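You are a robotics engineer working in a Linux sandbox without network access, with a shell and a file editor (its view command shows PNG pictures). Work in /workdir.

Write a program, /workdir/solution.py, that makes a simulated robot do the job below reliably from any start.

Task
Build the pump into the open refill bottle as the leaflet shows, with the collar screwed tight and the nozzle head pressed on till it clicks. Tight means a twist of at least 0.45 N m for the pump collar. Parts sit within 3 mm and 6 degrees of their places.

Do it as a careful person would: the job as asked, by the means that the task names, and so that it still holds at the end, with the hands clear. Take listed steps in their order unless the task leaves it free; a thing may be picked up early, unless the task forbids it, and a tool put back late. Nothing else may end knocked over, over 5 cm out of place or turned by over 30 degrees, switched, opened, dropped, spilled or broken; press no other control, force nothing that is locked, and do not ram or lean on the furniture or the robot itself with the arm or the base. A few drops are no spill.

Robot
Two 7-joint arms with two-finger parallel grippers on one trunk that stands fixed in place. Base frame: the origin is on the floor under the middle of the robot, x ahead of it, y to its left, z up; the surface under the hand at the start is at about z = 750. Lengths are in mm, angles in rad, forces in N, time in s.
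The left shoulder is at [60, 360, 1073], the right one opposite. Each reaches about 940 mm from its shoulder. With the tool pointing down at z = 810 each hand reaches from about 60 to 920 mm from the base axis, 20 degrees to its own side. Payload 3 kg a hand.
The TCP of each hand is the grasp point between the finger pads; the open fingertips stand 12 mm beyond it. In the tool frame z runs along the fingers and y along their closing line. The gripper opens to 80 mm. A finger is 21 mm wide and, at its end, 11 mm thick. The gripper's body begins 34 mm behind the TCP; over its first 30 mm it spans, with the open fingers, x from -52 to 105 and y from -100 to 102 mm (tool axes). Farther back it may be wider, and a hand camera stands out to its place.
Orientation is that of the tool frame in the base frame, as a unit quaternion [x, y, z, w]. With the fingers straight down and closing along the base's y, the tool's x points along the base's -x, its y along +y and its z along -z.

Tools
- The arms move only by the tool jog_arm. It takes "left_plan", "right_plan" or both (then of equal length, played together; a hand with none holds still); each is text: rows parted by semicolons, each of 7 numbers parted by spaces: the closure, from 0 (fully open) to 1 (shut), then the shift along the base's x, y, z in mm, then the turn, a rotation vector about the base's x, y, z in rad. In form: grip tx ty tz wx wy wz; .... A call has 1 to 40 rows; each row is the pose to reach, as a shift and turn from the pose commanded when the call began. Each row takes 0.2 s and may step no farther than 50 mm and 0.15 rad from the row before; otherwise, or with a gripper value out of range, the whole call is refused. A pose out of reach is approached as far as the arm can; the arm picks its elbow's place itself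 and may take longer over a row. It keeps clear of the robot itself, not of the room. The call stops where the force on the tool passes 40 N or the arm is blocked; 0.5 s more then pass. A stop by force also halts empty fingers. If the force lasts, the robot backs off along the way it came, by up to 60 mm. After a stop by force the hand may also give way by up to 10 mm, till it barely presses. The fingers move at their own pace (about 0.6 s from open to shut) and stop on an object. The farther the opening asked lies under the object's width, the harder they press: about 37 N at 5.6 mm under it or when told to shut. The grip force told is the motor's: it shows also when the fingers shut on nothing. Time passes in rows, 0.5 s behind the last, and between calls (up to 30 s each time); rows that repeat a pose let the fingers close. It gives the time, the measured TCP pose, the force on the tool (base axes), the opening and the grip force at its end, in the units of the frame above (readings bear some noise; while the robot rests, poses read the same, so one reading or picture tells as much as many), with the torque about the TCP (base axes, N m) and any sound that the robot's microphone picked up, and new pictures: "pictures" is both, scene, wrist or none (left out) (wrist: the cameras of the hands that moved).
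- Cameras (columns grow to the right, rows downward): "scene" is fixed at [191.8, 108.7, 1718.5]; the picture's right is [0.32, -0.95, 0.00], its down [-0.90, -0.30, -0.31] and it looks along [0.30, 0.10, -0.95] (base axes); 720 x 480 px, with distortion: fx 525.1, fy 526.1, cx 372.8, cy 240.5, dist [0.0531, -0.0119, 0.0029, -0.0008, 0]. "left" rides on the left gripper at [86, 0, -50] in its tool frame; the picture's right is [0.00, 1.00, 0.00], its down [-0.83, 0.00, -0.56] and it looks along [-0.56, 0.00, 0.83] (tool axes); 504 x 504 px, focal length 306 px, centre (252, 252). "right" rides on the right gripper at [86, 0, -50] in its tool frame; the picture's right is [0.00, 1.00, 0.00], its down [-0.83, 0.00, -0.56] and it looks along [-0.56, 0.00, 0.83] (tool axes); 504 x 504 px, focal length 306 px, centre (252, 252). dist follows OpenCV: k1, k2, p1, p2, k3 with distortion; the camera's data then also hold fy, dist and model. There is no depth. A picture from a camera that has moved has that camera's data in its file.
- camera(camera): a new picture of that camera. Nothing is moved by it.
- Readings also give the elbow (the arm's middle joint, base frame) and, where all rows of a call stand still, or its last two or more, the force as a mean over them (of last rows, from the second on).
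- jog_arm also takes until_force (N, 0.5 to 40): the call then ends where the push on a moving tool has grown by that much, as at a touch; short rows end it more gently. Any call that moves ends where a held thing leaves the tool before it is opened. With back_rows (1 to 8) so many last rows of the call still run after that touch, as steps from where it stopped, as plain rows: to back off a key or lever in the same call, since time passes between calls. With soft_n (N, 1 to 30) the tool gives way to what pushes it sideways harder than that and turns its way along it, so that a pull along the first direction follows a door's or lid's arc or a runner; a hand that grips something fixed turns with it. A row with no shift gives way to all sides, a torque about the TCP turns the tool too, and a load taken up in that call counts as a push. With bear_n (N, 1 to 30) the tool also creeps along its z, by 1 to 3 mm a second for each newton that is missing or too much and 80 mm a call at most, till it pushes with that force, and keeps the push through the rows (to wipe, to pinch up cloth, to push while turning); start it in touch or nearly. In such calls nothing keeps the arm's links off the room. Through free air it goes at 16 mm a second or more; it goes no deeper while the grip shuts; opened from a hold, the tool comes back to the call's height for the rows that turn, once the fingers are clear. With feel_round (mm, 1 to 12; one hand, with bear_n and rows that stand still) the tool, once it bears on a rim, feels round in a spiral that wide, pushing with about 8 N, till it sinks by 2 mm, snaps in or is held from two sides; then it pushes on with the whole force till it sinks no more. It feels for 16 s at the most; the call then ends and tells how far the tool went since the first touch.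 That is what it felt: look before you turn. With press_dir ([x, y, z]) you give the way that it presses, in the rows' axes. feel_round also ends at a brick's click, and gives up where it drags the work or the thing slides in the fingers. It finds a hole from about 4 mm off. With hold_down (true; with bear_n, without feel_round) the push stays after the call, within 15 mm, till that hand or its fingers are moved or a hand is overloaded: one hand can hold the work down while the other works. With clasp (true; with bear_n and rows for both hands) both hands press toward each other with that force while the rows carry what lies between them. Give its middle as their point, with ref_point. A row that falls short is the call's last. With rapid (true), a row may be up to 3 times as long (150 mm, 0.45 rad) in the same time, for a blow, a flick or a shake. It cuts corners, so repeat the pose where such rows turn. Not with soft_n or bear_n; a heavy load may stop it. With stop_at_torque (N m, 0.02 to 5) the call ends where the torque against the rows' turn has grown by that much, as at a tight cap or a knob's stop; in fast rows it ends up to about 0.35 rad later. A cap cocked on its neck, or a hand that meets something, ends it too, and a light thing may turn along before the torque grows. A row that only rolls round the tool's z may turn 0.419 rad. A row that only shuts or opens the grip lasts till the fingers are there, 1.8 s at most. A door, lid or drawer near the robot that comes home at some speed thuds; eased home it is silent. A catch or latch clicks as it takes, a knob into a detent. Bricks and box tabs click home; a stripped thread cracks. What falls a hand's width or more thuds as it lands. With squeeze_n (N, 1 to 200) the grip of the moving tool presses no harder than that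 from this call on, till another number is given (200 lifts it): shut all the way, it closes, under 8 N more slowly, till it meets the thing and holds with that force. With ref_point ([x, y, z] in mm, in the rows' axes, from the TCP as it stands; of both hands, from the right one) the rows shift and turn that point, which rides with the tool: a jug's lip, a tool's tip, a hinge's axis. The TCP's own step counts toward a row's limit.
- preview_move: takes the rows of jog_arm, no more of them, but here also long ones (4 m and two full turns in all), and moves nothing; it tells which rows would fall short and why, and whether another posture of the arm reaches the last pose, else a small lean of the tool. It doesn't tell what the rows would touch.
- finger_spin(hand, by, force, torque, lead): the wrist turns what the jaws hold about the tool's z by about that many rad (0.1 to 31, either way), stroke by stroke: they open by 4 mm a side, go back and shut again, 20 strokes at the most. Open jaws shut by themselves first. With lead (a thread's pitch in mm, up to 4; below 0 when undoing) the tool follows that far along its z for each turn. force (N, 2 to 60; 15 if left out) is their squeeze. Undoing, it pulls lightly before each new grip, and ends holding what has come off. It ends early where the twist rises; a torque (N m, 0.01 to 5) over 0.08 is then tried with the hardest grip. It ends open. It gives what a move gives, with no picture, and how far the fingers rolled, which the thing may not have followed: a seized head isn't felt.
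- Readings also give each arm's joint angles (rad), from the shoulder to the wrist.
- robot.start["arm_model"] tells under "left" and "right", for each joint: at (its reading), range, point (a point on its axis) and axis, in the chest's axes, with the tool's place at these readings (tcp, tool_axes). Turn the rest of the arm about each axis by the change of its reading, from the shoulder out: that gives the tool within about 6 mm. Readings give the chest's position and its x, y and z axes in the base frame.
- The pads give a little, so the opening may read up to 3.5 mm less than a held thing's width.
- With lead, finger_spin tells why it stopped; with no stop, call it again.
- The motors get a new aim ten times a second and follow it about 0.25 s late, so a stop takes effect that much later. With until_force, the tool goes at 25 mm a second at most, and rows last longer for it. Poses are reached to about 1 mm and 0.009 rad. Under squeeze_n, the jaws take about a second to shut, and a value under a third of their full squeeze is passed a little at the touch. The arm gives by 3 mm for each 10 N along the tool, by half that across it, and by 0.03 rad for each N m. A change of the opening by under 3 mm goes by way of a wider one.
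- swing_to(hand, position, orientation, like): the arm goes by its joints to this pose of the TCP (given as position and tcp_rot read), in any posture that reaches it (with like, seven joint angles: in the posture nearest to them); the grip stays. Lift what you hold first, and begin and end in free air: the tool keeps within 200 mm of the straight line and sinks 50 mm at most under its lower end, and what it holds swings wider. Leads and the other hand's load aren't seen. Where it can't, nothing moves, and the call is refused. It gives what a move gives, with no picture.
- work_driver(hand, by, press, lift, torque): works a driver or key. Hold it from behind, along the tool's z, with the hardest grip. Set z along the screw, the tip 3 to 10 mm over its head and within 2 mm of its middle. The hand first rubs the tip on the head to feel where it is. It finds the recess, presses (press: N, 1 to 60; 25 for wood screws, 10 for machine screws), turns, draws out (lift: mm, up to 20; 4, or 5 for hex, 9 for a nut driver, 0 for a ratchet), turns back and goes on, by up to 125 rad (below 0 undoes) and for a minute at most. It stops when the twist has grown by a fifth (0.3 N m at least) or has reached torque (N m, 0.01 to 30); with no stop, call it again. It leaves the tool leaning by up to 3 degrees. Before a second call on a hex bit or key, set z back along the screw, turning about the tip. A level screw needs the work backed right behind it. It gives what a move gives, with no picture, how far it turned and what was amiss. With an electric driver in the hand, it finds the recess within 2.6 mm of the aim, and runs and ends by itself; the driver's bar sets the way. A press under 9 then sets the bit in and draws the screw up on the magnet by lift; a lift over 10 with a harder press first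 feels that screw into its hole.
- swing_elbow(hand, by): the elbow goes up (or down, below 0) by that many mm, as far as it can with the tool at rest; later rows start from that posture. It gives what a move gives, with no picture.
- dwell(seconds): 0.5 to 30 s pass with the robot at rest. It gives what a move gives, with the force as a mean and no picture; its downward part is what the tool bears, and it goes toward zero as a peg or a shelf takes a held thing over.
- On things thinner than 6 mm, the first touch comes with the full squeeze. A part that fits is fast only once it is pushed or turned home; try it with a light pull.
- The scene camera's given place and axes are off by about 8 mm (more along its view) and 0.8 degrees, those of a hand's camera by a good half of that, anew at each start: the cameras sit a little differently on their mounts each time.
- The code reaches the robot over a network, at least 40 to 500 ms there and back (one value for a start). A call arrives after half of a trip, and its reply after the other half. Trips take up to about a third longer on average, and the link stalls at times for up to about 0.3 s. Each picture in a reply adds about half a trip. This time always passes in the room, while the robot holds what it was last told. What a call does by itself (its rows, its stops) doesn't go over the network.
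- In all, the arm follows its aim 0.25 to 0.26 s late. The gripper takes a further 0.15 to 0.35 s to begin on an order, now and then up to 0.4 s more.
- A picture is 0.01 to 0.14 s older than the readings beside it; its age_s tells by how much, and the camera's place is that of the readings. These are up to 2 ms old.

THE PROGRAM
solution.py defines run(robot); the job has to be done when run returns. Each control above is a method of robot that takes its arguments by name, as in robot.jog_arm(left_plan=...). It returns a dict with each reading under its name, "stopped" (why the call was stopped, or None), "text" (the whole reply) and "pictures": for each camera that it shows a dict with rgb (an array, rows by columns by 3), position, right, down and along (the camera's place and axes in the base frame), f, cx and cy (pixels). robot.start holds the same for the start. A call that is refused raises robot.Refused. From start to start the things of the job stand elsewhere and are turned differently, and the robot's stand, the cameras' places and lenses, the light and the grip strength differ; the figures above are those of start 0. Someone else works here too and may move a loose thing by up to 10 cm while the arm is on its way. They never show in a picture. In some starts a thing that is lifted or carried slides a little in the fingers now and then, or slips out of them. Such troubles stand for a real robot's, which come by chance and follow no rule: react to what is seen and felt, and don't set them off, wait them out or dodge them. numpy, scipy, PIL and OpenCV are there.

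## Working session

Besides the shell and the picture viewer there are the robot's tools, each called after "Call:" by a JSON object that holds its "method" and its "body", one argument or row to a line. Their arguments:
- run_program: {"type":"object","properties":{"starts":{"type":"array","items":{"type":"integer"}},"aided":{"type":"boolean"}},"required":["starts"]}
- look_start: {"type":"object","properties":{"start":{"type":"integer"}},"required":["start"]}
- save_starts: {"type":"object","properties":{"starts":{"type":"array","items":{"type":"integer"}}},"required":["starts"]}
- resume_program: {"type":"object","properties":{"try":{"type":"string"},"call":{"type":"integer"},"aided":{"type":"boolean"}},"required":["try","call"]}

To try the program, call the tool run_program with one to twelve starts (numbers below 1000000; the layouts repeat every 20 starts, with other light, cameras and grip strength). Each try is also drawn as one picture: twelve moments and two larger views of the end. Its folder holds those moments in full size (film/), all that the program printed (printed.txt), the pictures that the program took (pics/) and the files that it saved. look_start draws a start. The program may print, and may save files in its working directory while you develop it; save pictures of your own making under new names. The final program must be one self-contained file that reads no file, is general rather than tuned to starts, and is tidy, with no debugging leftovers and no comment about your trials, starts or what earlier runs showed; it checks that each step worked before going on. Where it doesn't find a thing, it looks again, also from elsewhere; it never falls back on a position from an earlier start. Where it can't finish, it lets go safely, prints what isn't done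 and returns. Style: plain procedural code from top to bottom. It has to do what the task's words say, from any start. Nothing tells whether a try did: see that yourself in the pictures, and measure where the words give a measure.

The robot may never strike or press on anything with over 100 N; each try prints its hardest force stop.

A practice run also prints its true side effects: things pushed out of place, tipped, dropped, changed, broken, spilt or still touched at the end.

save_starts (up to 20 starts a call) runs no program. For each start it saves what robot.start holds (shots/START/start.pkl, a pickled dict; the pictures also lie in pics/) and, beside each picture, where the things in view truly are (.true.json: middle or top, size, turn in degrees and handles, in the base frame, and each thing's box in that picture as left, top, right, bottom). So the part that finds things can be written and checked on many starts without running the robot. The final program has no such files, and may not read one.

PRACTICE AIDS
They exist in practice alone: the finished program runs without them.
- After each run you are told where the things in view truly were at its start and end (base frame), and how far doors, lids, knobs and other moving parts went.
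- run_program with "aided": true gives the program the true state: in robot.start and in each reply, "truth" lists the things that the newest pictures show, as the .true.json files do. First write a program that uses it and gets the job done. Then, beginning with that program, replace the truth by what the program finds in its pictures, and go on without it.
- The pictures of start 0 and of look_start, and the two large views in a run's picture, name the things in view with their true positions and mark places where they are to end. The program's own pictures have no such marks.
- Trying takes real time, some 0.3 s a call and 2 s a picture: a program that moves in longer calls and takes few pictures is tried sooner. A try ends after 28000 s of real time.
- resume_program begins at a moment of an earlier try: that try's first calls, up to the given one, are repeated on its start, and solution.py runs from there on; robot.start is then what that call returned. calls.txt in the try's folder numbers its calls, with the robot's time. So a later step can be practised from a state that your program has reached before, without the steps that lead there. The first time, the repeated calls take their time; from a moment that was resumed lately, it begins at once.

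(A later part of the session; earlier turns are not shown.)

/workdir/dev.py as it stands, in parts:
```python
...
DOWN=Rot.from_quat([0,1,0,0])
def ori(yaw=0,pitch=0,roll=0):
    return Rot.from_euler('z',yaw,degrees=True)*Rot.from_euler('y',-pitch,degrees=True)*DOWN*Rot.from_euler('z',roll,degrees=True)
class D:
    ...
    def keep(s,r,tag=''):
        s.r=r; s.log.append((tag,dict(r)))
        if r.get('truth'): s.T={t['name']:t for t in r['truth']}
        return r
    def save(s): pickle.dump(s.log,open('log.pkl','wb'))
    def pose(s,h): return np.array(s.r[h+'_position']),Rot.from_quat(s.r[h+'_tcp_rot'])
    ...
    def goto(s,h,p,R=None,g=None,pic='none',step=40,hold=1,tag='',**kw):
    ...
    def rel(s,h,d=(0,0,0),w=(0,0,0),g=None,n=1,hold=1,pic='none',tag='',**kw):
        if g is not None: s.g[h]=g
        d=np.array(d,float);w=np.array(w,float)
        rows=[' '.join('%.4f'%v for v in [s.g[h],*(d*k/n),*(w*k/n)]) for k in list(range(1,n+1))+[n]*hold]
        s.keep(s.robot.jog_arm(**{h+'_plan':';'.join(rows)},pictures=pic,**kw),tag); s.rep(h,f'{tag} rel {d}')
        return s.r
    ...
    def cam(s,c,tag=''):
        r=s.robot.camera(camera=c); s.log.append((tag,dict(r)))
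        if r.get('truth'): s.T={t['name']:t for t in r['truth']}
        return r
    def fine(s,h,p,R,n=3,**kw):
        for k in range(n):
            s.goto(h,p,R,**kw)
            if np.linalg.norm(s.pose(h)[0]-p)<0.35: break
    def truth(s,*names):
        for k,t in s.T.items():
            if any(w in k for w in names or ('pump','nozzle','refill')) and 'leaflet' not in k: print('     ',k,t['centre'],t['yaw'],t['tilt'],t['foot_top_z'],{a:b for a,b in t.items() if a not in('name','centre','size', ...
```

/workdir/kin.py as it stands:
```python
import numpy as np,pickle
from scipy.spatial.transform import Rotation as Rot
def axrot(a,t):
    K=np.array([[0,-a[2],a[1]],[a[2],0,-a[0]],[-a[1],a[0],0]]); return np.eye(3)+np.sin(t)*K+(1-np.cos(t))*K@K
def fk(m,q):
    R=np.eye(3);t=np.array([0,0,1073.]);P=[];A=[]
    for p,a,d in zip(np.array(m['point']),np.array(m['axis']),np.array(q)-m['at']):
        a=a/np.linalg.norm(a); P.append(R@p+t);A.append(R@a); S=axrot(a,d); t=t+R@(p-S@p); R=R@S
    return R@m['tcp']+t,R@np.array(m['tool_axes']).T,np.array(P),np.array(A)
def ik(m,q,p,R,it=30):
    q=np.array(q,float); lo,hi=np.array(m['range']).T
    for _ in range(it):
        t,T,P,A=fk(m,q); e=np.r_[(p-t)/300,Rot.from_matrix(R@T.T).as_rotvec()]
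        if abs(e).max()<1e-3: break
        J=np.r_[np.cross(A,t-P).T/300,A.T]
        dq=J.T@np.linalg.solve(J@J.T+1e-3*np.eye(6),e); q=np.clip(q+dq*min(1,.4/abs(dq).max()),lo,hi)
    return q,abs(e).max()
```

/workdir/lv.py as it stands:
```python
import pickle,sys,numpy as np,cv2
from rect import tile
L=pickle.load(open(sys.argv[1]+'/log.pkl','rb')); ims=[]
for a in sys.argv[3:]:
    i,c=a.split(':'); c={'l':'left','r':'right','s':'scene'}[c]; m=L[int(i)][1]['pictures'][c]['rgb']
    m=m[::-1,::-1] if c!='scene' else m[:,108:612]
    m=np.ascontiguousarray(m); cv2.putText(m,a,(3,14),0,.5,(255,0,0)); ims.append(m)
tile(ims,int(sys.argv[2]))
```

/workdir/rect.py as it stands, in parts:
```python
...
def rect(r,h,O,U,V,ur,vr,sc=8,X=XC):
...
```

Call:
{"method": "resume_program", "body": {
  "try": "runs/007_start10",
  "call": 61,
  "aided": true
}}

```text
start 10: the program ran to its end; ended at 228 s after 30 calls; force stops 0; side effects: none; picture: runs/009_start10/film.png
truly, at the start (base frame, mm): pump barrel middle [490.0, 154.0, 782.0], turned -90.0 degrees; pump spring middle [375.0, -73.0, 776.0], turned -115.0 degrees; pump piston middle [601.0, -231.0, 776.0], turned 2.0 degrees; pump collar middle [463.0, -125.0, 774.0], turned 150.0 degrees; nozzle head middle [628.0, -111.0, 761.0], turned 131.0 degrees; refill bottle middle [493.0, 29.0, 826.0], turned -90.0 degrees; pump board middle [483.0, 29.0, 766.0], turned -90.0 degrees; bottle brush middle [478.0, -495.0, 812.0], turned -90.0 degrees; washed cap middle [411.0, -435.0, 767.0], turned -90.0 degrees; short peg middle [518.0, -450.0, 780.0], turned -90.0 degrees; long peg middle [593.0, -435.0, 795.0], turned -90.0 degrees; washed cap middle [411.0, -495.0, 767.0], turned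 -90.0 degrees; pump leaflet middle [837.0, -57.0, 883.0], turned -93.0 degrees; long peg middle [593.0, -495.0, 795.0], turned -90.0 degrees; peg board middle [503.0, -495.0, 764.0], turned -90.0 degrees; short peg middle [518.0, -540.0, 780.0], turned -90.0 degrees
truly, at the end (base frame, mm): pump piston middle [493.0, 29.0, 926.0], turned 1.0 degrees; pump collar middle [494.0, 28.0, 900.0], turned -178.0 degrees; nozzle head middle [628.0, -111.0, 761.0], turned 131.0 degrees; refill bottle middle [494.0, 28.0, 826.0], turned -89.0 degrees; pump board middle [483.0, 29.0, 766.0], turned -90.0 degrees; pump leaflet middle [837.0, -57.0, 883.0], turned -93.0 degrees; wipes box middle [513.0, 530.0, 758.0], turned -95.0 degrees; lens box middle [408.0, 535.0, 759.0], turned -86.0 degrees
 27.8 
      pump collar [463.0, -125.0, 774.0] 150.0 0 [756.0, 792.0] 
16  rel [  0.   0. 230.] [462.8, -124.6, 1018.4] F [1.2, -0.8, -0.8] M [-0.02, 0.01, 0.0] w 28.7 28.2 
      pump collar [463.0, -125.0, 1005.0] 150.0 0 [987.0, 1023.0] 
17  [ 492.6   29.2 1010. ] [492.7, 28.2, 1008.6] F [-0.6, -1.0, 0.0] M [0.0, -0.01, 0.01] w 28.7 27.7 
18  [492.6  29.2 990. ] [491.5, 29.5, 989.7] F [-0.5, -0.4, -0.5] M [-0.01, -0.02, -0.01] w 28.7 28.1 
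19  [492.6  29.2 990. ] [493.2, 29.3, 990.3] F [-0.8, 0.4, 0.2] M [0.0, -0.05, 0.0] w 28.7 27.6 
20  [492.6  29.2 990. ] [493.3, 29.3, 990.4] F [-0.6, 0.4, -0.1] M [0.02, -0.02, 0.02] w 28.7 27.9 
      pump piston [494.0, 29.0, 926.0] 2.0 0 [900.0, 952.0] 
      pump collar [493.0, 29.0, 977.0] 60.0 0 [959.0, 994.0] 
23  [492.6  29.2 955. ] [492.4, 29.0, 954.5] F [-0.2, 0.1, -0.8] M [0.02, -0.01, 0.01] w 28.7 28.3 
      pump piston [494.0, 29.0, 926.0] 2.0 0 [900.0, 952.0] 
      pump collar [492.0, 29.0, 941.0] 60.0 0 [923.0, 959.0] 
25  [492.6  29.2 910. ] [492.7, 29.2, 926.2] F [-0.3, -0.8, 1.0] M [-0.03, -0.01, 0.03] w 28.7 28.0 ["stopped in row 17 (right hand): the force on the tool changed by as much as was asked; the commanded pose now lies on the row's line, as far along as the tool got"]
      pump piston [493.0, 29.0, 926.0] 2.0 0 [900.0, 952.0] 
      pump collar [493.0, 30.0, 913.0] 60.0 0 [895.0, 931.0] 
      nozzle head [628.0, -111.0, 761.0] 131.0 0 [750.0, 772.0] 
      refill bottle [493.0, 29.0, 826.0] -90.0 0 [756.0, 896.0] 
      pump board [483.0, 29.0, 766.0] -90.0 0 [750.0, 781.0] 
27 spin [493.1, 28.7, 921.3] F [0.9, 0.5, 0.0] M [-0.03, -0.01, 0.02] w 44.2 0.2 ['fingers rolled: 7.994', 'strokes: 4']
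[0.113, 0.363, 0.637, 2.084, -0.298, 0.782, -0.487] 193.3
      pump piston [493.0, 29.0, 926.0] -3.0 0 [900.0, 952.0] 
      pump collar [493.0, 29.0, 901.0] -38.0 0 [884.0, 919.0] 
      refill bottle [493.0, 29.0, 826.0] -93.0 0 [756.0, 896.0] 
      pump board [483.0, 29.0, 766.0] -90.0 0 [750.0, 781.0] 
29 spin [493.4, 29.2, 919.9] F [0.7, -0.8, -0.1] M [-0.01, 0.01, 0.01] w 43.9 0.0 ['fingers rolled: 2.513', 'strokes: 5', 'stopped: the twist at the wrist rose to the torque asked for']
[0.136, 0.361, 0.614, 2.086, -0.293, 0.773, -0.752] 227.7
      pump piston [493.0, 29.0, 926.0] 1.0 0 [900.0, 952.0] 
      pump collar [494.0, 28.0, 900.0] -178.0 0 [882.0, 917.0] 
      refill bottle [494.0, 28.0, 826.0] -89.0 0 [756.0, 896.0] 
      pump board [483.0, 29.0, 766.0] -90.0 0 [750.0, 781.0]
```

```bash
cd /workdir; tail -2 runs/009_start10/calls.txt; cat > solution.py <<'E'
import sys; sys.path.insert(0,'/workdir')
from dev import *
def run(robot):
    d=D(robot); d.keep(robot.dwell(seconds=0.5))
    try:
        h='right'; d.g[h]=0.3
        B=np.array([493.4,28.6,0])
        d.rel(h,(0,0,80),n=3,pic='wrist'); d.cam('left')
        d.goto(h,[560,-100,1020],ori(0))
        R=ori(-49)
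        S=np.array([637,-120.8,0])
        d.goto(h,S+[0,0,1000],R,g=0.3)
        d.fine(h,S+[0,0,810],R,n=1,pic='wrist')
        d.fine(h,S+[0,0,768],R,n=2,step=10)
        d.rel(h,g=1,hold=4,squeeze_n=200,pic='wrist'); d.truth('head')
        d.rel(h,(0,0,250),n=8,pic='wrist'); d.truth('head')
        d.goto(h,[560,-100,1020],ori(20))
        R=ori(90)
        d.goto(h,B+[0,0,1010],R)
        d.fine(h,B+[0,0,980],R); d.cam('left'); d.cam(h); d.truth('head','piston')
        d.goto(h,B+[0,0,945],R,step=1,until_force=3,pic='wrist'); d.cam('left'); d.truth('head','piston')
        for k in range(16):
            r=d.rel(h,(0,0,-1.5),hold=2,pic='scene' if k%2 else 'none'); 
            if k%2: d.truth('head','piston')
            if r[h+'_contact_force'][2]>33 or r['stopped']: break
        d.cam('left')
        d.rel(h,g=0.3,hold=3,pic='wrist'); d.truth('head','piston')
        d.rel(h,(0,0,60),n=3,pic='both'); d.cam('left'); d.truth()
    finally: d.save()
E
```

```text
90 227.7 s finger_spin
91 228.1 s camera
```

Call:
{"method": "resume_program", "body": {
  "try": "runs/009_start10",
  "call": 90,
  "aided": true
}}

```text
start 10: the program ran to its end; ended at 277 s after 34 calls; force stops 1, the hardest at 40 N; side effects: none; picture: runs/010_start10/film.png
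truly, at the start (base frame, mm): pump barrel middle [490.0, 154.0, 782.0], turned -90.0 degrees; pump spring middle [375.0, -73.0, 776.0], turned -115.0 degrees; pump piston middle [601.0, -231.0, 776.0], turned 2.0 degrees; pump collar middle [463.0, -125.0, 774.0], turned 150.0 degrees; nozzle head middle [628.0, -111.0, 761.0], turned 131.0 degrees; refill bottle middle [493.0, 29.0, 826.0], turned -90.0 degrees; pump board middle [483.0, 29.0, 766.0], turned -90.0 degrees; bottle brush middle [478.0, -495.0, 812.0], turned -90.0 degrees; washed cap middle [411.0, -435.0, 767.0], turned -90.0 degrees; short peg middle [518.0, -450.0, 780.0], turned -90.0 degrees; long peg middle [593.0, -435.0, 795.0], turned -90.0 degrees; washed cap middle [411.0, -495.0, 767.0], turned -90.0 degrees; pump leaflet middle [837.0, -57.0, 883.0], turned -93.0 degrees; long peg middle [593.0, -495.0, 795.0], turned -90.0 degrees; peg board middle [503.0, -495.0, 764.0], turned -90.0 degrees; short peg middle [518.0, -540.0, 780.0], turned -90.0 degrees
truly, at the end (base frame, mm): pump piston middle [494.0, 29.0, 926.0], turned 10.0 degrees; pump collar middle [494.0, 29.0, 900.0], turned -127.0 degrees; nozzle head middle [628.0, -111.0, 761.0], turned 131.0 degrees; refill bottle middle [494.0, 29.0, 826.0], turned -91.0 degrees; pump board middle [483.0, 29.0, 766.0], turned -90.0 degrees; pump leaflet middle [837.0, -57.0, 883.0], turned -93.0 degrees; wipes box middle [513.0, 530.0, 758.0], turned -95.0 degrees; lens box middle [408.0, 535.0, 759.0], turned -86.0 degrees
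he hardest at 40 N']
      pump piston [494.0, 29.0, 926.0] 10.0 0 [900.0, 952.0] 
      nozzle head [628.0, -111.0, 761.0] 131.0 0 [750.0, 772.0] 
23  rel [ 0.   0.  -1.5] [493.9, 30.1, 963.5] F [0.7, 0.1, 13.4] M [-0.07, 0.04, 0.0] w 0.0 29.0 ['stops so far: 1, the hardest at 40 N']
24  rel [ 0.   0.  -1.5] [494.1, 30.6, 963.5] F [-1.1, -1.6, 17.7] M [-0.05, 0.02, 0.03] w 0.0 28.7 ['stops so far: 1, the hardest at 40 N']
      pump piston [494.0, 29.0, 926.0] 10.0 1 [900.0, 952.0] 
      nozzle head [628.0, -111.0, 761.0] 131.0 0 [750.0, 772.0] 
25  rel [ 0.   0.  -1.5] [494.2, 30.6, 963.5] F [-1.8, -1.0, 19.6] M [-0.04, 0.07, -0.03] w 0.0 29.2 ['stops so far: 1, the hardest at 40 N']
26  rel [ 0.   0.  -1.5] [494.4, 30.6, 963.5] F [-2.7, -3.5, 21.9] M [-0.05, 0.05, 0.01] w 0.0 28.8 ['stops so far: 1, the hardest at 40 N']
      pump piston [495.0, 29.0, 926.0] 10.0 1 [900.0, 952.0] 
      nozzle head [628.0, -111.0, 761.0] 131.0 0 [750.0, 772.0] 
27  rel [ 0.   0.  -1.5] [494.6, 30.6, 963.5] F [-3.4, -3.2, 25.7] M [-0.08, 0.09, -0.02] w 0.0 28.5 ['stops so far: 1, the hardest at 40 N']
28  rel [ 0.   0.  -1.5] [494.4, 30.7, 963.5] F [-2.2, -3.6, 27.1] M [-0.12, 0.03, 0.01] w 0.0 29.4 ['stops so far: 1, the hardest at 40 N']
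      pump piston [495.0, 30.0, 926.0] 10.0 1 [900.0, 952.0] 
      nozzle head [628.0, -111.0, 761.0] 131.0 0 [750.0, 772.0] 
29  rel [ 0.   0.  -1.5] [494.4, 30.6, 963.4] F [-2.8, -1.4, 31.8] M [-0.08, 0.03, 0.0] w 0.0 29.2 ['stops so far: 1, the hardest at 40 N']
30  rel [ 0.   0.  -1.5] [494.4, 30.8, 963.4] F [-3.5, -4.3, 33.4] M [-0.14, 0.03, -0.01] w 0.0 28.9 ['stops so far: 1, the hardest at 40 N']
      pump piston [495.0, 30.0, 926.0] 10.0 1 [900.0, 952.0] 
      nozzle head [628.0, -111.0, 761.0] 131.0 0 [750.0, 772.0] 
32  rel [0. 0. 0.] [495.0, 31.0, 963.9] F [-0.3, -0.2, -1.0] M [0.01, -0.02, 0.01] w 56.2 0.1 ['stops so far: 1, the hardest at 40 N']
      pump piston [494.0, 29.0, 926.0] 10.0 0 [900.0, 952.0] 
      nozzle head [628.0, -111.0, 761.0] 131.0 0 [750.0, 772.0] 
33  rel [ 0.  0. 60.] [494.4, 29.6, 1006.0] F [-0.4, -0.5, -0.2] M [0.03, 0.02, 0.0] w 56.2 0.0 ['stops so far: 1, the hardest at 40 N']
      pump piston [494.0, 29.0, 926.0] 10.0 0 [900.0, 952.0] 
      pump collar [494.0, 29.0, 900.0] -127.0 0 [882.0, 917.0] 
      nozzle head [628.0, -111.0, 761.0] 131.0 0 [750.0, 772.0] 
      refill bottle [494.0, 29.0, 826.0] -91.0 0 [756.0, 896.0] 
      pump board [483.0, 29.0, 766.0] -90.0 0 [750.0, 781.0]
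```

```bash
cd /workdir; head -22 runs/010_start10/printed.txt | cut -c1-330; python3 lv.py runs/009_start10 4 8:l 10:l 24:l 26:l 22:r 25:r 28:l 30:l
```

```text
2  rel [ 0.  0. 80.] [493.1, 30.0, 998.1] F [0.1, -0.5, 0.6] M [-0.04, -0.01, 0.04] w 56.0 0.1 
4  [ 560 -100 1020] [559.0, -99.6, 1020.5] F [0.2, -0.1, -0.3] M [0.02, 0.03, 0.0] w 56.0 0.0 
5  [ 637.  -120.8 1000. ] [638.2, -120.5, 999.2] F [0.1, -0.4, -0.3] M [0.02, -0.02, -0.02] w 56.0 0.1 
6  [ 637.  -120.8  810. ] [637.3, -122.1, 811.6] F [-0.5, 0.4, 0.2] M [0.03, 0.01, -0.02] w 56.0 0.1 
7  [ 637.  -120.8  768. ] [637.1, -120.9, 768.2] F [1.3, 0.1, 1.6] M [-0.01, 0.01, -0.01] w 55.7 0.1 
8  rel [0. 0. 0.] [636.6, -121.9, 768.5] F [0.6, -0.4, 0.9] M [0.0, 0.03, 0.02] w 50.3 0.1 ['stops so far: 1, the hardest at 40 N', 'stopped in row 1 (right hand): the force on the tool passed its limit at 40 N (the readings are from after the stop); the commanded pose is now the measured one']
      nozzle head [628.0, -111.0, 761.0] 131.0 0 [750.0, 772.0] 
9  rel [  0.   0. 250.] [635.6, -122.2, 1017.7] F [0.4, 0.8, -0.4] M [-0.02, 0.02, 0.01] w 0.0 29.1 ['stops so far: 1, the hardest at 40 N']
      nozzle head [628.0, -111.0, 761.0] 131.0 0 [750.0, 772.0] 
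10  [ 560 -100 1020] [560.1, -100.0, 1019.2] F [-0.3, -1.0, -0.3] M [-0.01, -0.01, 0.03] w 0.0 28.7 ['stops so far: 1, the hardest at 40 N']
11  [ 493.4   28.6 1010. ] [494.9, 28.4, 1010.2] F [-0.4, 0.3, 0.5] M [0.03, -0.02, 0.0] w 0.0 28.8 ['stops so far: 1, the hardest at 40 N']
12  [493.4  28.6 980. ] [492.4, 26.7, 980.3] F [0.3, -0.2, -0.1] M [0.01, -0.04, 0.01] w 0.0 28.8 ['stops so far: 1, the hardest at 40 N']
13  [493.4  28.6 980. ] [493.5, 29.8, 979.8] F [-0.2, 1.5, 1.0] M [0.02, -0.04, 0.02] w 0.0 28.7 ['stops so far: 1, the hardest at 40 N']
14  [493.4  28.6 980. ] [493.4, 29.8, 979.7] F [-1.1, 0.0, 0.3] M [-0.02, 0.01, 0.0] w 0.0 29.3 ['stops so far: 1, the hardest at 40 N']
      pump piston [494.0, 28.0, 926.0] 10.0 0 [900.0, 952.0] 
      nozzle head [628.0, -111.0, 761.0] 131.0 0 [750.0, 772.0] 
17  [493.4  28.6 945. ] [493.6, 29.4, 963.9] F [0.1, 0.2, 1.2] M [0.04, -0.02, -0.02] w 0.0 28.4 ['stops so far: 1, the hardest at 40 N', "stopped in row 20 (right hand): the force on the tool changed by as much as was asked; the commanded pose now lies on the row's line, as far along as the tool got"]
      pump piston [494.0, 29.0, 926.0] 10.0 0 [900.0, 952.0] 
      nozzle head [628.0, -111.0, 761.0] 131.0 0 [750.0, 772.0] 
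19  rel [ 0.   0.  -1.5] [493.6, 29.5, 963.8] F [0.4, 0.2, 2.9] M [0.0, -0.02, 0.02] w 0.0 28.7 ['stops so far: 1, the hardest at 40 N']
20  rel [ 0.   0.  -1.5] [493.9, 29.8, 963.7] F [-0.2, 0.2, 6.4] M [0.0, 0.0, -0.01] w 0.0 29.1 ['stops so far: 1, the hardest at 40 N']
      pump piston [494.0, 29.0, 926.0] 10.0 0 [900.0, 952.0] 
```

View /workdir/pics/m.png

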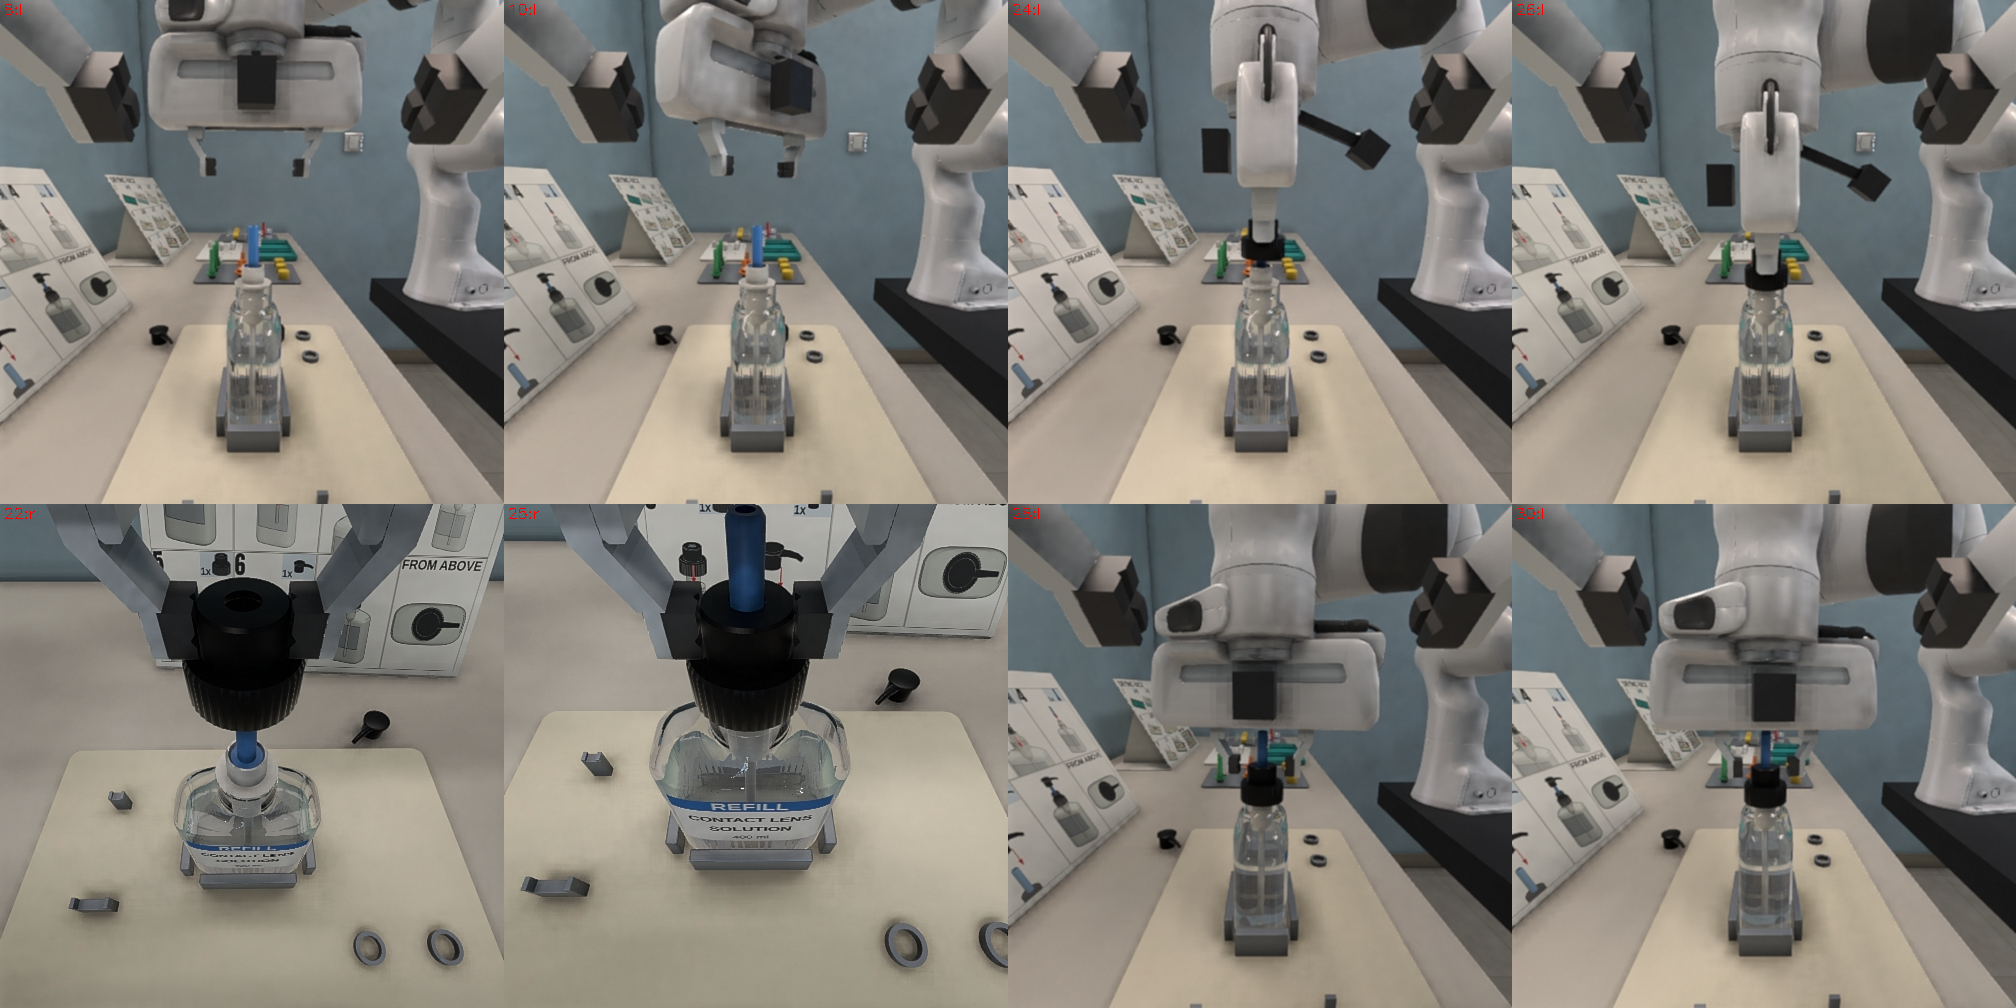

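```bash
cd /workdir; python3 - <<'E'
import pickle
L=pickle.load(open('/workdir/runs/010_start10/log.pkl','rb'))
for i,(t,r) in enumerate(L[:8]):
    print(i,r.get('time_s'),r.get('right_position'),r.get('right_joint angles'),[(x['name'],x['centre'],x['yaw']) for x in r.get('truth',[]) if 'collar' in x['name'] or 'refill' in x['name']], r['text'][-200:] if i==0 else '')
E
sed -i 's/S+\[0,0,768\]/S+[0,0,770.5]/; s/d.goto(h,S+\[0,0,1000\],R,g=0.3)/d.goto(h,S+[0,0,1000],R,g=0.45)/' solution.py
```

```text
0 219.7 [493.0, 29.0, 918.0] [0.302, 0.332, 0.443, 2.089, -0.213, 0.759, 0.393] [('pump collar', [494.0, 29.0, 900.0], -127.0), ('refill bottle', [494.0, 29.0, 826.0], -91.0)] 45.3]
chest position: [-0.2, -0.3, 1073.2]
chest axes: [[1.0, 0.0, 0.0], [0.0, 1.0, 0.0], [0.0, 0.0, 1.0]]
fingers rolled: 1.798
strokes: 4
stopped: the twist at the wrist rose to the torque asked for
1 221.1 [493.1, 29.0, 918.0] [0.302, 0.332, 0.443, 2.089, -0.213, 0.759, 0.393] [('pump collar', [494.0, 29.0, 900.0], -127.0), ('refill bottle', [494.0, 29.0, 826.0], -91.0)] 
2 222.7 [493.1, 30.0, 998.1] [0.278, 0.202, 0.476, 2.033, -0.122, 0.93, 0.333] [('pump collar', [494.0, 29.0, 900.0], -127.0), ('refill bottle', [494.0, 29.0, 826.0], -91.0)] 
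3 None None None [('pump collar', [494.0, 29.0, 900.0], -127.0), ('refill bottle', [494.0, 29.0, 826.0], -91.0)] 
4 225.2 [559.0, -99.6, 1020.5] [0.147, 0.101, 0.34, 2.084, -0.037, 0.958, 0.504] [('pump collar', [494.0, 29.0, 900.0], -127.0), ('refill bottle', [494.0, 29.0, 826.0], -91.0)] 
5 227.6 [638.2, -120.5, 999.2] [0.194, 0.312, 0.218, 1.848, -0.08, 0.998, 1.306] [('pump collar', [494.0, 29.0, 900.0], -127.0), ('refill bottle', [494.0, 29.0, 826.0], -91.0)] 
6 229.7 [637.3, -122.1, 811.6] [0.239, 0.614, 0.155, 1.92, -0.159, 0.618, 1.347] [('pump collar', [494.0, 29.0, 900.0], -127.0), ('refill bottle', [494.0, 29.0, 826.0], -91.0)] 
7 231.9 [637.1, -120.9, 768.2] [0.225, 0.712, 0.166, 1.892, -0.197, 0.552, 1.37] [('pump collar', [494.0, 29.0, 900.0], -127.0), ('refill bottle', [494.0, 29.0, 826.0], -91.0)] 
```

Call:
{"method": "resume_program", "body": {
  "try": "runs/009_start10",
  "call": 90,
  "aided": true
}}

```text
start 10: the program ran to its end; ended at 284 s after 39 calls; force stops 0; side effects: none; picture: runs/011_start10/film.png
truly, at the start (base frame, mm): pump barrel middle [490.0, 154.0, 782.0], turned -90.0 degrees; pump spring middle [375.0, -73.0, 776.0], turned -115.0 degrees; pump piston middle [601.0, -231.0, 776.0], turned 2.0 degrees; pump collar middle [463.0, -125.0, 774.0], turned 150.0 degrees; nozzle head middle [628.0, -111.0, 761.0], turned 131.0 degrees; refill bottle middle [493.0, 29.0, 826.0], turned -90.0 degrees; pump board middle [483.0, 29.0, 766.0], turned -90.0 degrees; bottle brush middle [478.0, -495.0, 812.0], turned -90.0 degrees; washed cap middle [411.0, -435.0, 767.0], turned -90.0 degrees; short peg middle [518.0, -450.0, 780.0], turned -90.0 degrees; long peg middle [593.0, -435.0, 795.0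], turned -90.0 degrees; washed cap middle [411.0, -495.0, 767.0], turned -90.0 degrees; pump leaflet middle [837.0, -57.0, 883.0], turned -93.0 degrees; long peg middle [593.0, -495.0, 795.0], turned -90.0 degrees; peg board middle [503.0, -495.0, 764.0], turned -90.0 degrees; short peg middle [518.0, -540.0, 780.0], turned -90.0 degrees
truly, at the end (base frame, mm): pump piston middle [494.0, 29.0, 926.0], turned 12.0 degrees; pump collar middle [494.0, 29.0, 900.0], turned -127.0 degrees; nozzle head middle [494.0, 15.0, 951.0], turned -90.0 degrees; refill bottle middle [494.0, 29.0, 826.0], turned -91.0 degrees; pump board middle [483.0, 29.0, 766.0], turned -90.0 degrees; pump leaflet middle [837.0, -57.0, 883.0], turned -93.0 degrees; wipes box middle [513.0, 530.0, 758.0], turned -95.0 degrees; lens box middle [408.0, 535.0, 759.0], turned -86.0 degrees
el [ 0.   0.  -1.5] [492.9, 28.8, 965.2] F [0.4, -0.2, 10.6] M [-0.04, 0.02, -0.02] w 28.6 36.7 
      pump piston [493.0, 29.0, 926.0] 12.0 1 [900.0, 952.0] 
      nozzle head [493.0, 15.0, 957.0] -90.0 1 [945.0, 968.0] 
26  rel [ 0.   0.  -1.5] [492.8, 28.8, 964.7] F [-0.1, 1.2, 11.4] M [0.01, 0.01, 0.0] w 28.6 36.6 
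27  rel [ 0.   0.  -1.5] [493.8, 28.8, 961.8] F [-0.1, -0.3, 9.6] M [0.01, 0.02, 0.0] w 28.6 36.8 ['heard: snap']
      pump piston [494.0, 29.0, 926.0] 12.0 0 [900.0, 952.0] 
      nozzle head [494.0, 15.0, 953.0] -90.0 1 [941.0, 964.0] 
28  rel [ 0.   0.  -1.5] [493.5, 28.6, 960.5] F [0.4, 0.4, 10.1] M [0.01, 0.01, -0.03] w 28.6 36.5 
29  rel [ 0.   0.  -1.5] [493.5, 28.6, 960.4] F [0.4, -0.8, 11.9] M [0.01, 0.03, 0.02] w 28.6 36.8 
      pump piston [493.0, 29.0, 926.0] 12.0 0 [900.0, 952.0] 
      nozzle head [493.0, 14.0, 952.0] -90.0 1 [940.0, 963.0] 
30  rel [ 0.   0.  -1.5] [493.7, 28.8, 960.1] F [-0.6, 0.2, 13.3] M [-0.04, -0.02, 0.01] w 28.6 36.7 
31  rel [ 0.   0.  -1.5] [493.0, 29.1, 959.7] F [-0.8, -0.1, 17.2] M [0.0, -0.04, -0.01] w 28.6 37.3 
      pump piston [493.0, 29.0, 926.0] 12.0 1 [899.0, 952.0] 
      nozzle head [493.0, 15.0, 951.0] -90.0 0 [940.0, 963.0] 
32  rel [ 0.   0.  -1.5] [494.0, 28.9, 959.7] F [-0.5, -0.3, 18.7] M [0.0, 0.0, 0.01] w 28.6 36.7 
33  rel [ 0.   0.  -1.5] [494.5, 29.2, 959.9] F [-0.3, -0.1, 22.5] M [0.01, -0.04, 0.02] w 28.6 36.8 
      pump piston [494.0, 29.0, 925.0] 12.0 1 [899.0, 952.0] 
      nozzle head [494.0, 15.0, 951.0] -90.0 0 [939.0, 962.0] 
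34  rel [ 0.   0.  -1.5] [494.7, 29.3, 959.8] F [-0.6, 0.0, 25.1] M [-0.04, 0.02, -0.02] w 28.6 37.2 
35  rel [ 0.   0.  -1.5] [495.0, 29.6, 959.7] F [-1.4, -0.6, 27.4] M [-0.03, 0.02, -0.02] w 28.6 37.2 
      pump piston [495.0, 29.0, 925.0] 12.0 1 [899.0, 952.0] 
      nozzle head [495.0, 15.0, 951.0] -90.0 0 [939.0, 962.0] 
37  rel [0. 0. 0.] [494.7, 29.8, 960.3] F [-0.7, 0.0, -0.2] M [0.0, -0.02, 0.0] w 55.8 0.0 
      pump piston [494.0, 29.0, 926.0] 12.0 0 [900.0, 952.0] 
      nozzle head [494.0, 15.0, 951.0] -90.0 1 [940.0, 963.0] 
38  rel [ 0.  0. 60.] [493.3, 29.0, 1004.7] F [-0.1, 0.4, -0.3] M [-0.03, 0.0, 0.02] w 55.8 0.1 
      pump piston [494.0, 29.0, 926.0] 12.0 0 [900.0, 952.0] 
      pump collar [494.0, 29.0, 900.0] -127.0 0 [882.0, 917.0] 
      nozzle head [494.0, 15.0, 951.0] -90.0 1 [940.0, 963.0] 
      refill bottle [494.0, 29.0, 826.0] -91.0 0 [756.0, 896.0] 
      pump board [483.0, 29.0, 766.0] -90.0 0 [750.0, 781.0]
```

```bash
cd /workdir; sed -n 6,30p runs/011_start10/printed.txt | cut -c1-130; python3 lv.py runs/011_start10 3 6:r 9:r 16:l 17:r 38:r 39:l
```

```text
8  [ 637.  -120.8  770.5] [637.6, -120.7, 769.9] F [0.6, 0.0, 1.3] M [-0.02, 0.01, 0.02] w 43.7 0.0 
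9  rel [0. 0. 0.] [637.6, -120.7, 770.1] F [-0.5, 0.9, 0.4] M [0.01, 0.0, 0.02] w 28.6 37.0 
      nozzle head [628.0, -110.0, 761.0] 132.0 1 [750.0, 773.0] 
10  rel [  0.   0. 250.] [635.6, -120.4, 1019.0] F [0.1, -0.5, 0.2] M [0.01, 0.0, -0.03] w 28.6 36.3 
      nozzle head [626.0, -110.0, 1010.0] 132.0 1 [999.0, 1022.0] 
11  [ 560 -100 1020] [561.5, -100.7, 1020.6] F [-0.8, -0.1, -0.8] M [0.02, -0.02, 0.0] w 28.6 37.2 
12  [ 493.4   28.6 1010. ] [493.0, 29.7, 1010.6] F [-0.3, -0.1, 0.5] M [0.0, -0.02, -0.01] w 28.6 36.8 
13  [493.4  28.6 980. ] [493.6, 29.1, 978.8] F [0.1, -0.2, -0.5] M [0.01, 0.01, 0.03] w 28.6 37.7 
14  [493.4  28.6 980. ] [494.1, 28.2, 980.4] F [-0.8, 0.5, -0.1] M [-0.01, 0.01, 0.03] w 28.6 37.2 
15  [493.4  28.6 980. ] [492.6, 29.0, 980.2] F [0.4, -0.1, 0.9] M [0.02, -0.02, 0.01] w 28.6 37.1 
      pump piston [494.0, 28.0, 926.0] 10.0 0 [900.0, 952.0] 
      nozzle head [493.0, 15.0, 972.0] -90.0 1 [960.0, 983.0] 
18  [493.4  28.6 945. ] [492.4, 27.3, 968.7] F [-0.2, 0.6, 0.5] M [0.01, 0.06, 0.04] w 28.6 36.7 ["stopped in row 14 (right hand):
      pump piston [493.0, 28.0, 926.0] 12.0 3 [900.0, 953.0] 
      nozzle head [493.0, 13.0, 960.0] -90.0 1 [949.0, 972.0] 
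20  rel [ 0.   0.  -1.5] [492.6, 27.6, 968.4] F [0.6, 0.9, 3.1] M [-0.03, -0.02, 0.0] w 28.6 36.6 
21  rel [ 0.   0.  -1.5] [493.1, 28.1, 966.9] F [0.4, 1.2, 4.7] M [-0.01, -0.01, -0.03] w 28.6 36.9 
      pump piston [493.0, 28.0, 926.0] 12.0 1 [900.0, 952.0] 
      nozzle head [493.0, 14.0, 958.0] -90.0 1 [947.0, 970.0] 
22  rel [ 0.   0.  -1.5] [492.6, 28.2, 966.4] F [0.5, 0.5, 5.3] M [-0.01, -0.05, 0.0] w 28.6 36.9 
23  rel [ 0.   0.  -1.5] [492.8, 28.7, 966.0] F [-0.7, 0.4, 7.7] M [0.01, 0.01, 0.0] w 28.6 36.9 
      pump piston [493.0, 29.0, 926.0] 12.0 1 [900.0, 952.0] 
      nozzle head [493.0, 15.0, 957.0] -90.0 0 [946.0, 969.0] 
24  rel [ 0.   0.  -1.5] [493.4, 28.2, 965.2] F [-0.2, 0.2, 10.3] M [0.05, 0.0, -0.01] w 28.6 37.3 
25  rel [ 0.   0.  -1.5] [492.9, 28.8, 965.2] F [0.4, -0.2, 10.6] M [-0.04, 0.02, -0.02] w 28.6 36.7 
```

View /workdir/pics/m.png

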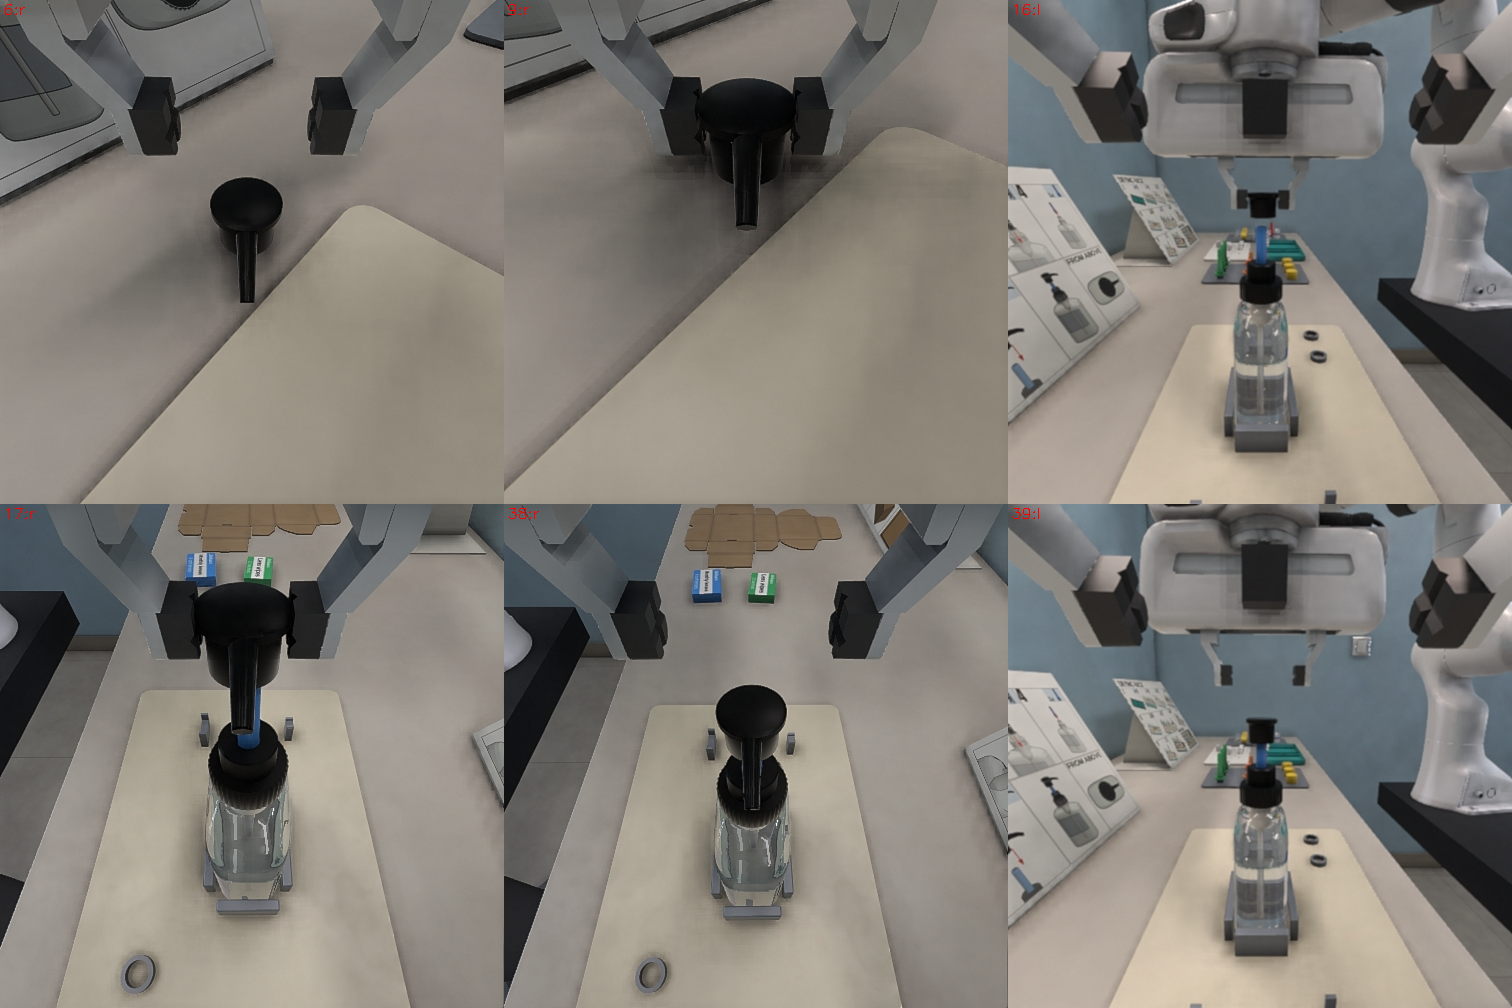

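```bash
cd /workdir
cat > solution.py <<'E'
import sys; sys.path.insert(0,'/workdir')
from dev import *
def run(robot):
    d=D(robot); d.keep(robot.dwell(seconds=0.5))
    try:
        h='right'; d.g[h]=0.45
        p,R=d.pose(h)
        d.goto(h,p,ori(100))
        d.rel(h,g=1,hold=4,squeeze_n=200,pic='scene'); d.truth('collar','refill')
        for k in range(40):
            r=d.rel(h,w=(0,0,-0.05),hold=2,pic='scene' if k%2 else 'none')
            if k%2: d.truth('collar','refill','board'); print(np.degrees((d.pose(h)[1]*DOWN.inv()).as_rotvec()).round(1))
            if 'heard' in r['text'] or k>16: break
        d.rel(h,g=0.3,hold=3); d.rel(h,(0,0,100),n=3,pic='scene'); d.truth('collar','refill')
        p0,R0=d.pose(h); tot=np.zeros(3); rng=np.random.default_rng(0)
        for k in range(45):
            s=np.array([.3,0,0]) if k<10 else np.array([-.3,0,0]) if k<20 else rng.normal(0,.5,3) if k<35 else np.array([0,0,-1.])
            tot+=s
            r=robot.jog_arm(right_plan='0.3 %.2f %.2f %.2f 0 0 0'%tuple(s)); d.keep(r)
            p,R=d.pose(h); print('E',tot.round(1),(p-p0-tot).round(1),((R*R0.inv()).as_rotvec()*1000).round(0),r['right_joint angles'])
    finally: d.save()
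E
```

```text
(no output)
```

Call:
{"method": "resume_program", "body": {
  "try": "runs/009_start10",
  "call": 90,
  "aided": true
}}

```text
start 10: the program ran to its end; ended at 305 s after 68 calls; force stops 0; side effects: none; picture: runs/012_start10/film.png
truly, at the start (base frame, mm): pump barrel middle [490.0, 154.0, 782.0], turned -90.0 degrees; pump spring middle [375.0, -73.0, 776.0], turned -115.0 degrees; pump piston middle [601.0, -231.0, 776.0], turned 2.0 degrees; pump collar middle [463.0, -125.0, 774.0], turned 150.0 degrees; nozzle head middle [628.0, -111.0, 761.0], turned 131.0 degrees; refill bottle middle [493.0, 29.0, 826.0], turned -90.0 degrees; pump board middle [483.0, 29.0, 766.0], turned -90.0 degrees; bottle brush middle [478.0, -495.0, 812.0], turned -90.0 degrees; washed cap middle [411.0, -435.0, 767.0], turned -90.0 degrees; short peg middle [518.0, -450.0, 780.0], turned -90.0 degrees; long peg middle [593.0, -435.0, 795.0], turned -90.0 degrees; washed cap middle [411.0, -495.0, 767.0], turned -90.0 degrees; pump leaflet middle [837.0, -57.0, 883.0], turned -93.0 degrees; long peg middle [593.0, -495.0, 795.0], turned -90.0 degrees; peg board middle [503.0, -495.0, 764.0], turned -90.0 degrees; short peg middle [518.0, -540.0, 780.0], turned -90.0 degrees
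truly, at the end (base frame, mm): pump piston middle [493.0, 29.0, 926.0], turned -21.0 degrees; pump collar middle [493.0, 28.0, 900.0], turned -133.0 degrees; nozzle head middle [628.0, -111.0, 761.0], turned 131.0 degrees; refill bottle middle [493.0, 28.0, 826.0], turned -93.0 degrees; pump board middle [483.0, 29.0, 766.0], turned -90.0 degrees; pump leaflet middle [837.0, -57.0, 883.0], turned -93.0 degrees; wipes box middle [513.0, 530.0, 758.0], turned -95.0 degrees; lens box middle [408.0, 535.0, 759.0], turned -86.0 degrees
.  0.  0.] [1.9 1.8 1.1] [0. 0. 0.] [0.225, 0.176, 0.525, 2.014, -0.105, 0.976, -0.044]
E [ 0.1 -0.1  0.3] [1.8 1.9 0.8] [0. 0. 0.] [0.225, 0.176, 0.525, 2.014, -0.105, 0.976, -0.044]
E [ 0.1 -0.3  0.5] [1.8 2.1 0.6] [0. 0. 0.] [0.225, 0.176, 0.525, 2.014, -0.105, 0.976, -0.044]
E [0.8 0.1 0.1] [1.8 1.8 0.8] [0. 0. 0.] [0.227, 0.18, 0.525, 2.011, -0.106, 0.977, -0.044]
E [ 0.1 -0.2  0.2] [1.7 2.  1. ] [-1. -3. -0.] [0.227, 0.176, 0.525, 2.014, -0.105, 0.976, -0.044]
E [-1.  -0.3 -0.5] [1.4 3.  0.5] [-1. -3. -0.] [0.227, 0.178, 0.527, 2.016, -0.106, 0.974, -0.04]
E [-1.4 -0.6 -0.6] [1.2 2.3 0.5] [0. 0. 0.] [0.227, 0.175, 0.527, 2.019, -0.105, 0.972, -0.042]
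E [-1.2 -0.  -0.7] [0.8 1.7 0.5] [0. 0. 0.] [0.227, 0.175, 0.527, 2.019, -0.105, 0.972, -0.042]
E [-0.5 -0.4 -0.5] [1.5 2.5 0.3] [0. 0. 0.] [0.227, 0.178, 0.525, 2.016, -0.106, 0.974, -0.042]
E [-0.1 -0.3 -0.9] [1.1 2.5 0.8] [-1. -3. -0.] [0.227, 0.178, 0.525, 2.016, -0.106, 0.974, -0.042]
E [-0.5 -0.5 -0.8] [1.5 2.7 0.6] [0. 0. 0.] [0.227, 0.178, 0.525, 2.016, -0.106, 0.974, -0.042]
E [-1.  -0.7 -0.8] [0.8 2.8 0.8] [-1. -3. -0.] [0.227, 0.175, 0.527, 2.019, -0.105, 0.972, -0.042]
E [-0.7 -0.5 -0.7] [1.9 1.8 0.3] [0. 0. 0.] [0.225, 0.176, 0.525, 2.018, -0.105, 0.972, -0.044]
E [-1.1 -0.6 -0.3] [ 1.2  1.8 -0. ] [-1. -3. -0.] [0.225, 0.173, 0.525, 2.021, -0.103, 0.972, -0.044]
E [-0.3 -1.2  0.5] [1.4 2.3 0.3] [0. 0. 0.] [0.225, 0.175, 0.525, 2.016, -0.105, 0.976, -0.045]
E [ 0.3 -0.8  0.6] [ 2.   2.2 -0. ] [0. 0. 0.] [0.225, 0.176, 0.525, 2.012, -0.105, 0.976, -0.045]
E [ 0.3 -0.8 -0.4] [1.3 2.4 0.1] [0. 0. 0.] [0.227, 0.178, 0.525, 2.016, -0.106, 0.974, -0.044]
E [ 0.3 -0.8 -1.4] [ 1.3  2.5 -0.1] [0. 0. 0.] [0.227, 0.18, 0.525, 2.016, -0.106, 0.97, -0.042]
E [ 0.3 -0.8 -2.4] [2.3 2.6 0.1] [0. 0. 0.] [0.227, 0.183, 0.524, 2.014, -0.11, 0.97, -0.042]
E [ 0.3 -0.8 -3.4] [1.8 2.6 0.8] [-1. -3. -0.] [0.227, 0.182, 0.524, 2.018, -0.11, 0.967, -0.042]
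E [ 0.3 -0.8 -4.4] [1.8 2.5 0.6] [0. 0. 0.] [0.227, 0.183, 0.524, 2.018, -0.11, 0.965, -0.042]
E [ 0.3 -0.8 -5.4] [1.7 2.3 0.2] [0. 0. 0.] [0.229, 0.185, 0.524, 2.019, -0.112, 0.963, -0.04]
E [ 0.3 -0.8 -6.4] [1.6 2.4 0.3] [0. 0. 0.] [0.229, 0.187, 0.524, 2.021, -0.112, 0.96, -0.04]
E [ 0.3 -0.8 -7.4] [1.6 2.6 0.3] [0. 0. 0.] [0.229, 0.188, 0.524, 2.021, -0.113, 0.958, -0.038]
E [ 0.3 -0.8 -8.4] [1.6 2.5 0.4] [0. 0. 0.] [0.229, 0.188, 0.522, 2.023, -0.113, 0.956, -0.038]
E [ 0.3 -0.8 -9.4] [2.  1.4 0.1] [0. 0. 0.] [0.227, 0.188, 0.522, 2.026, -0.113, 0.953, -0.04]
```

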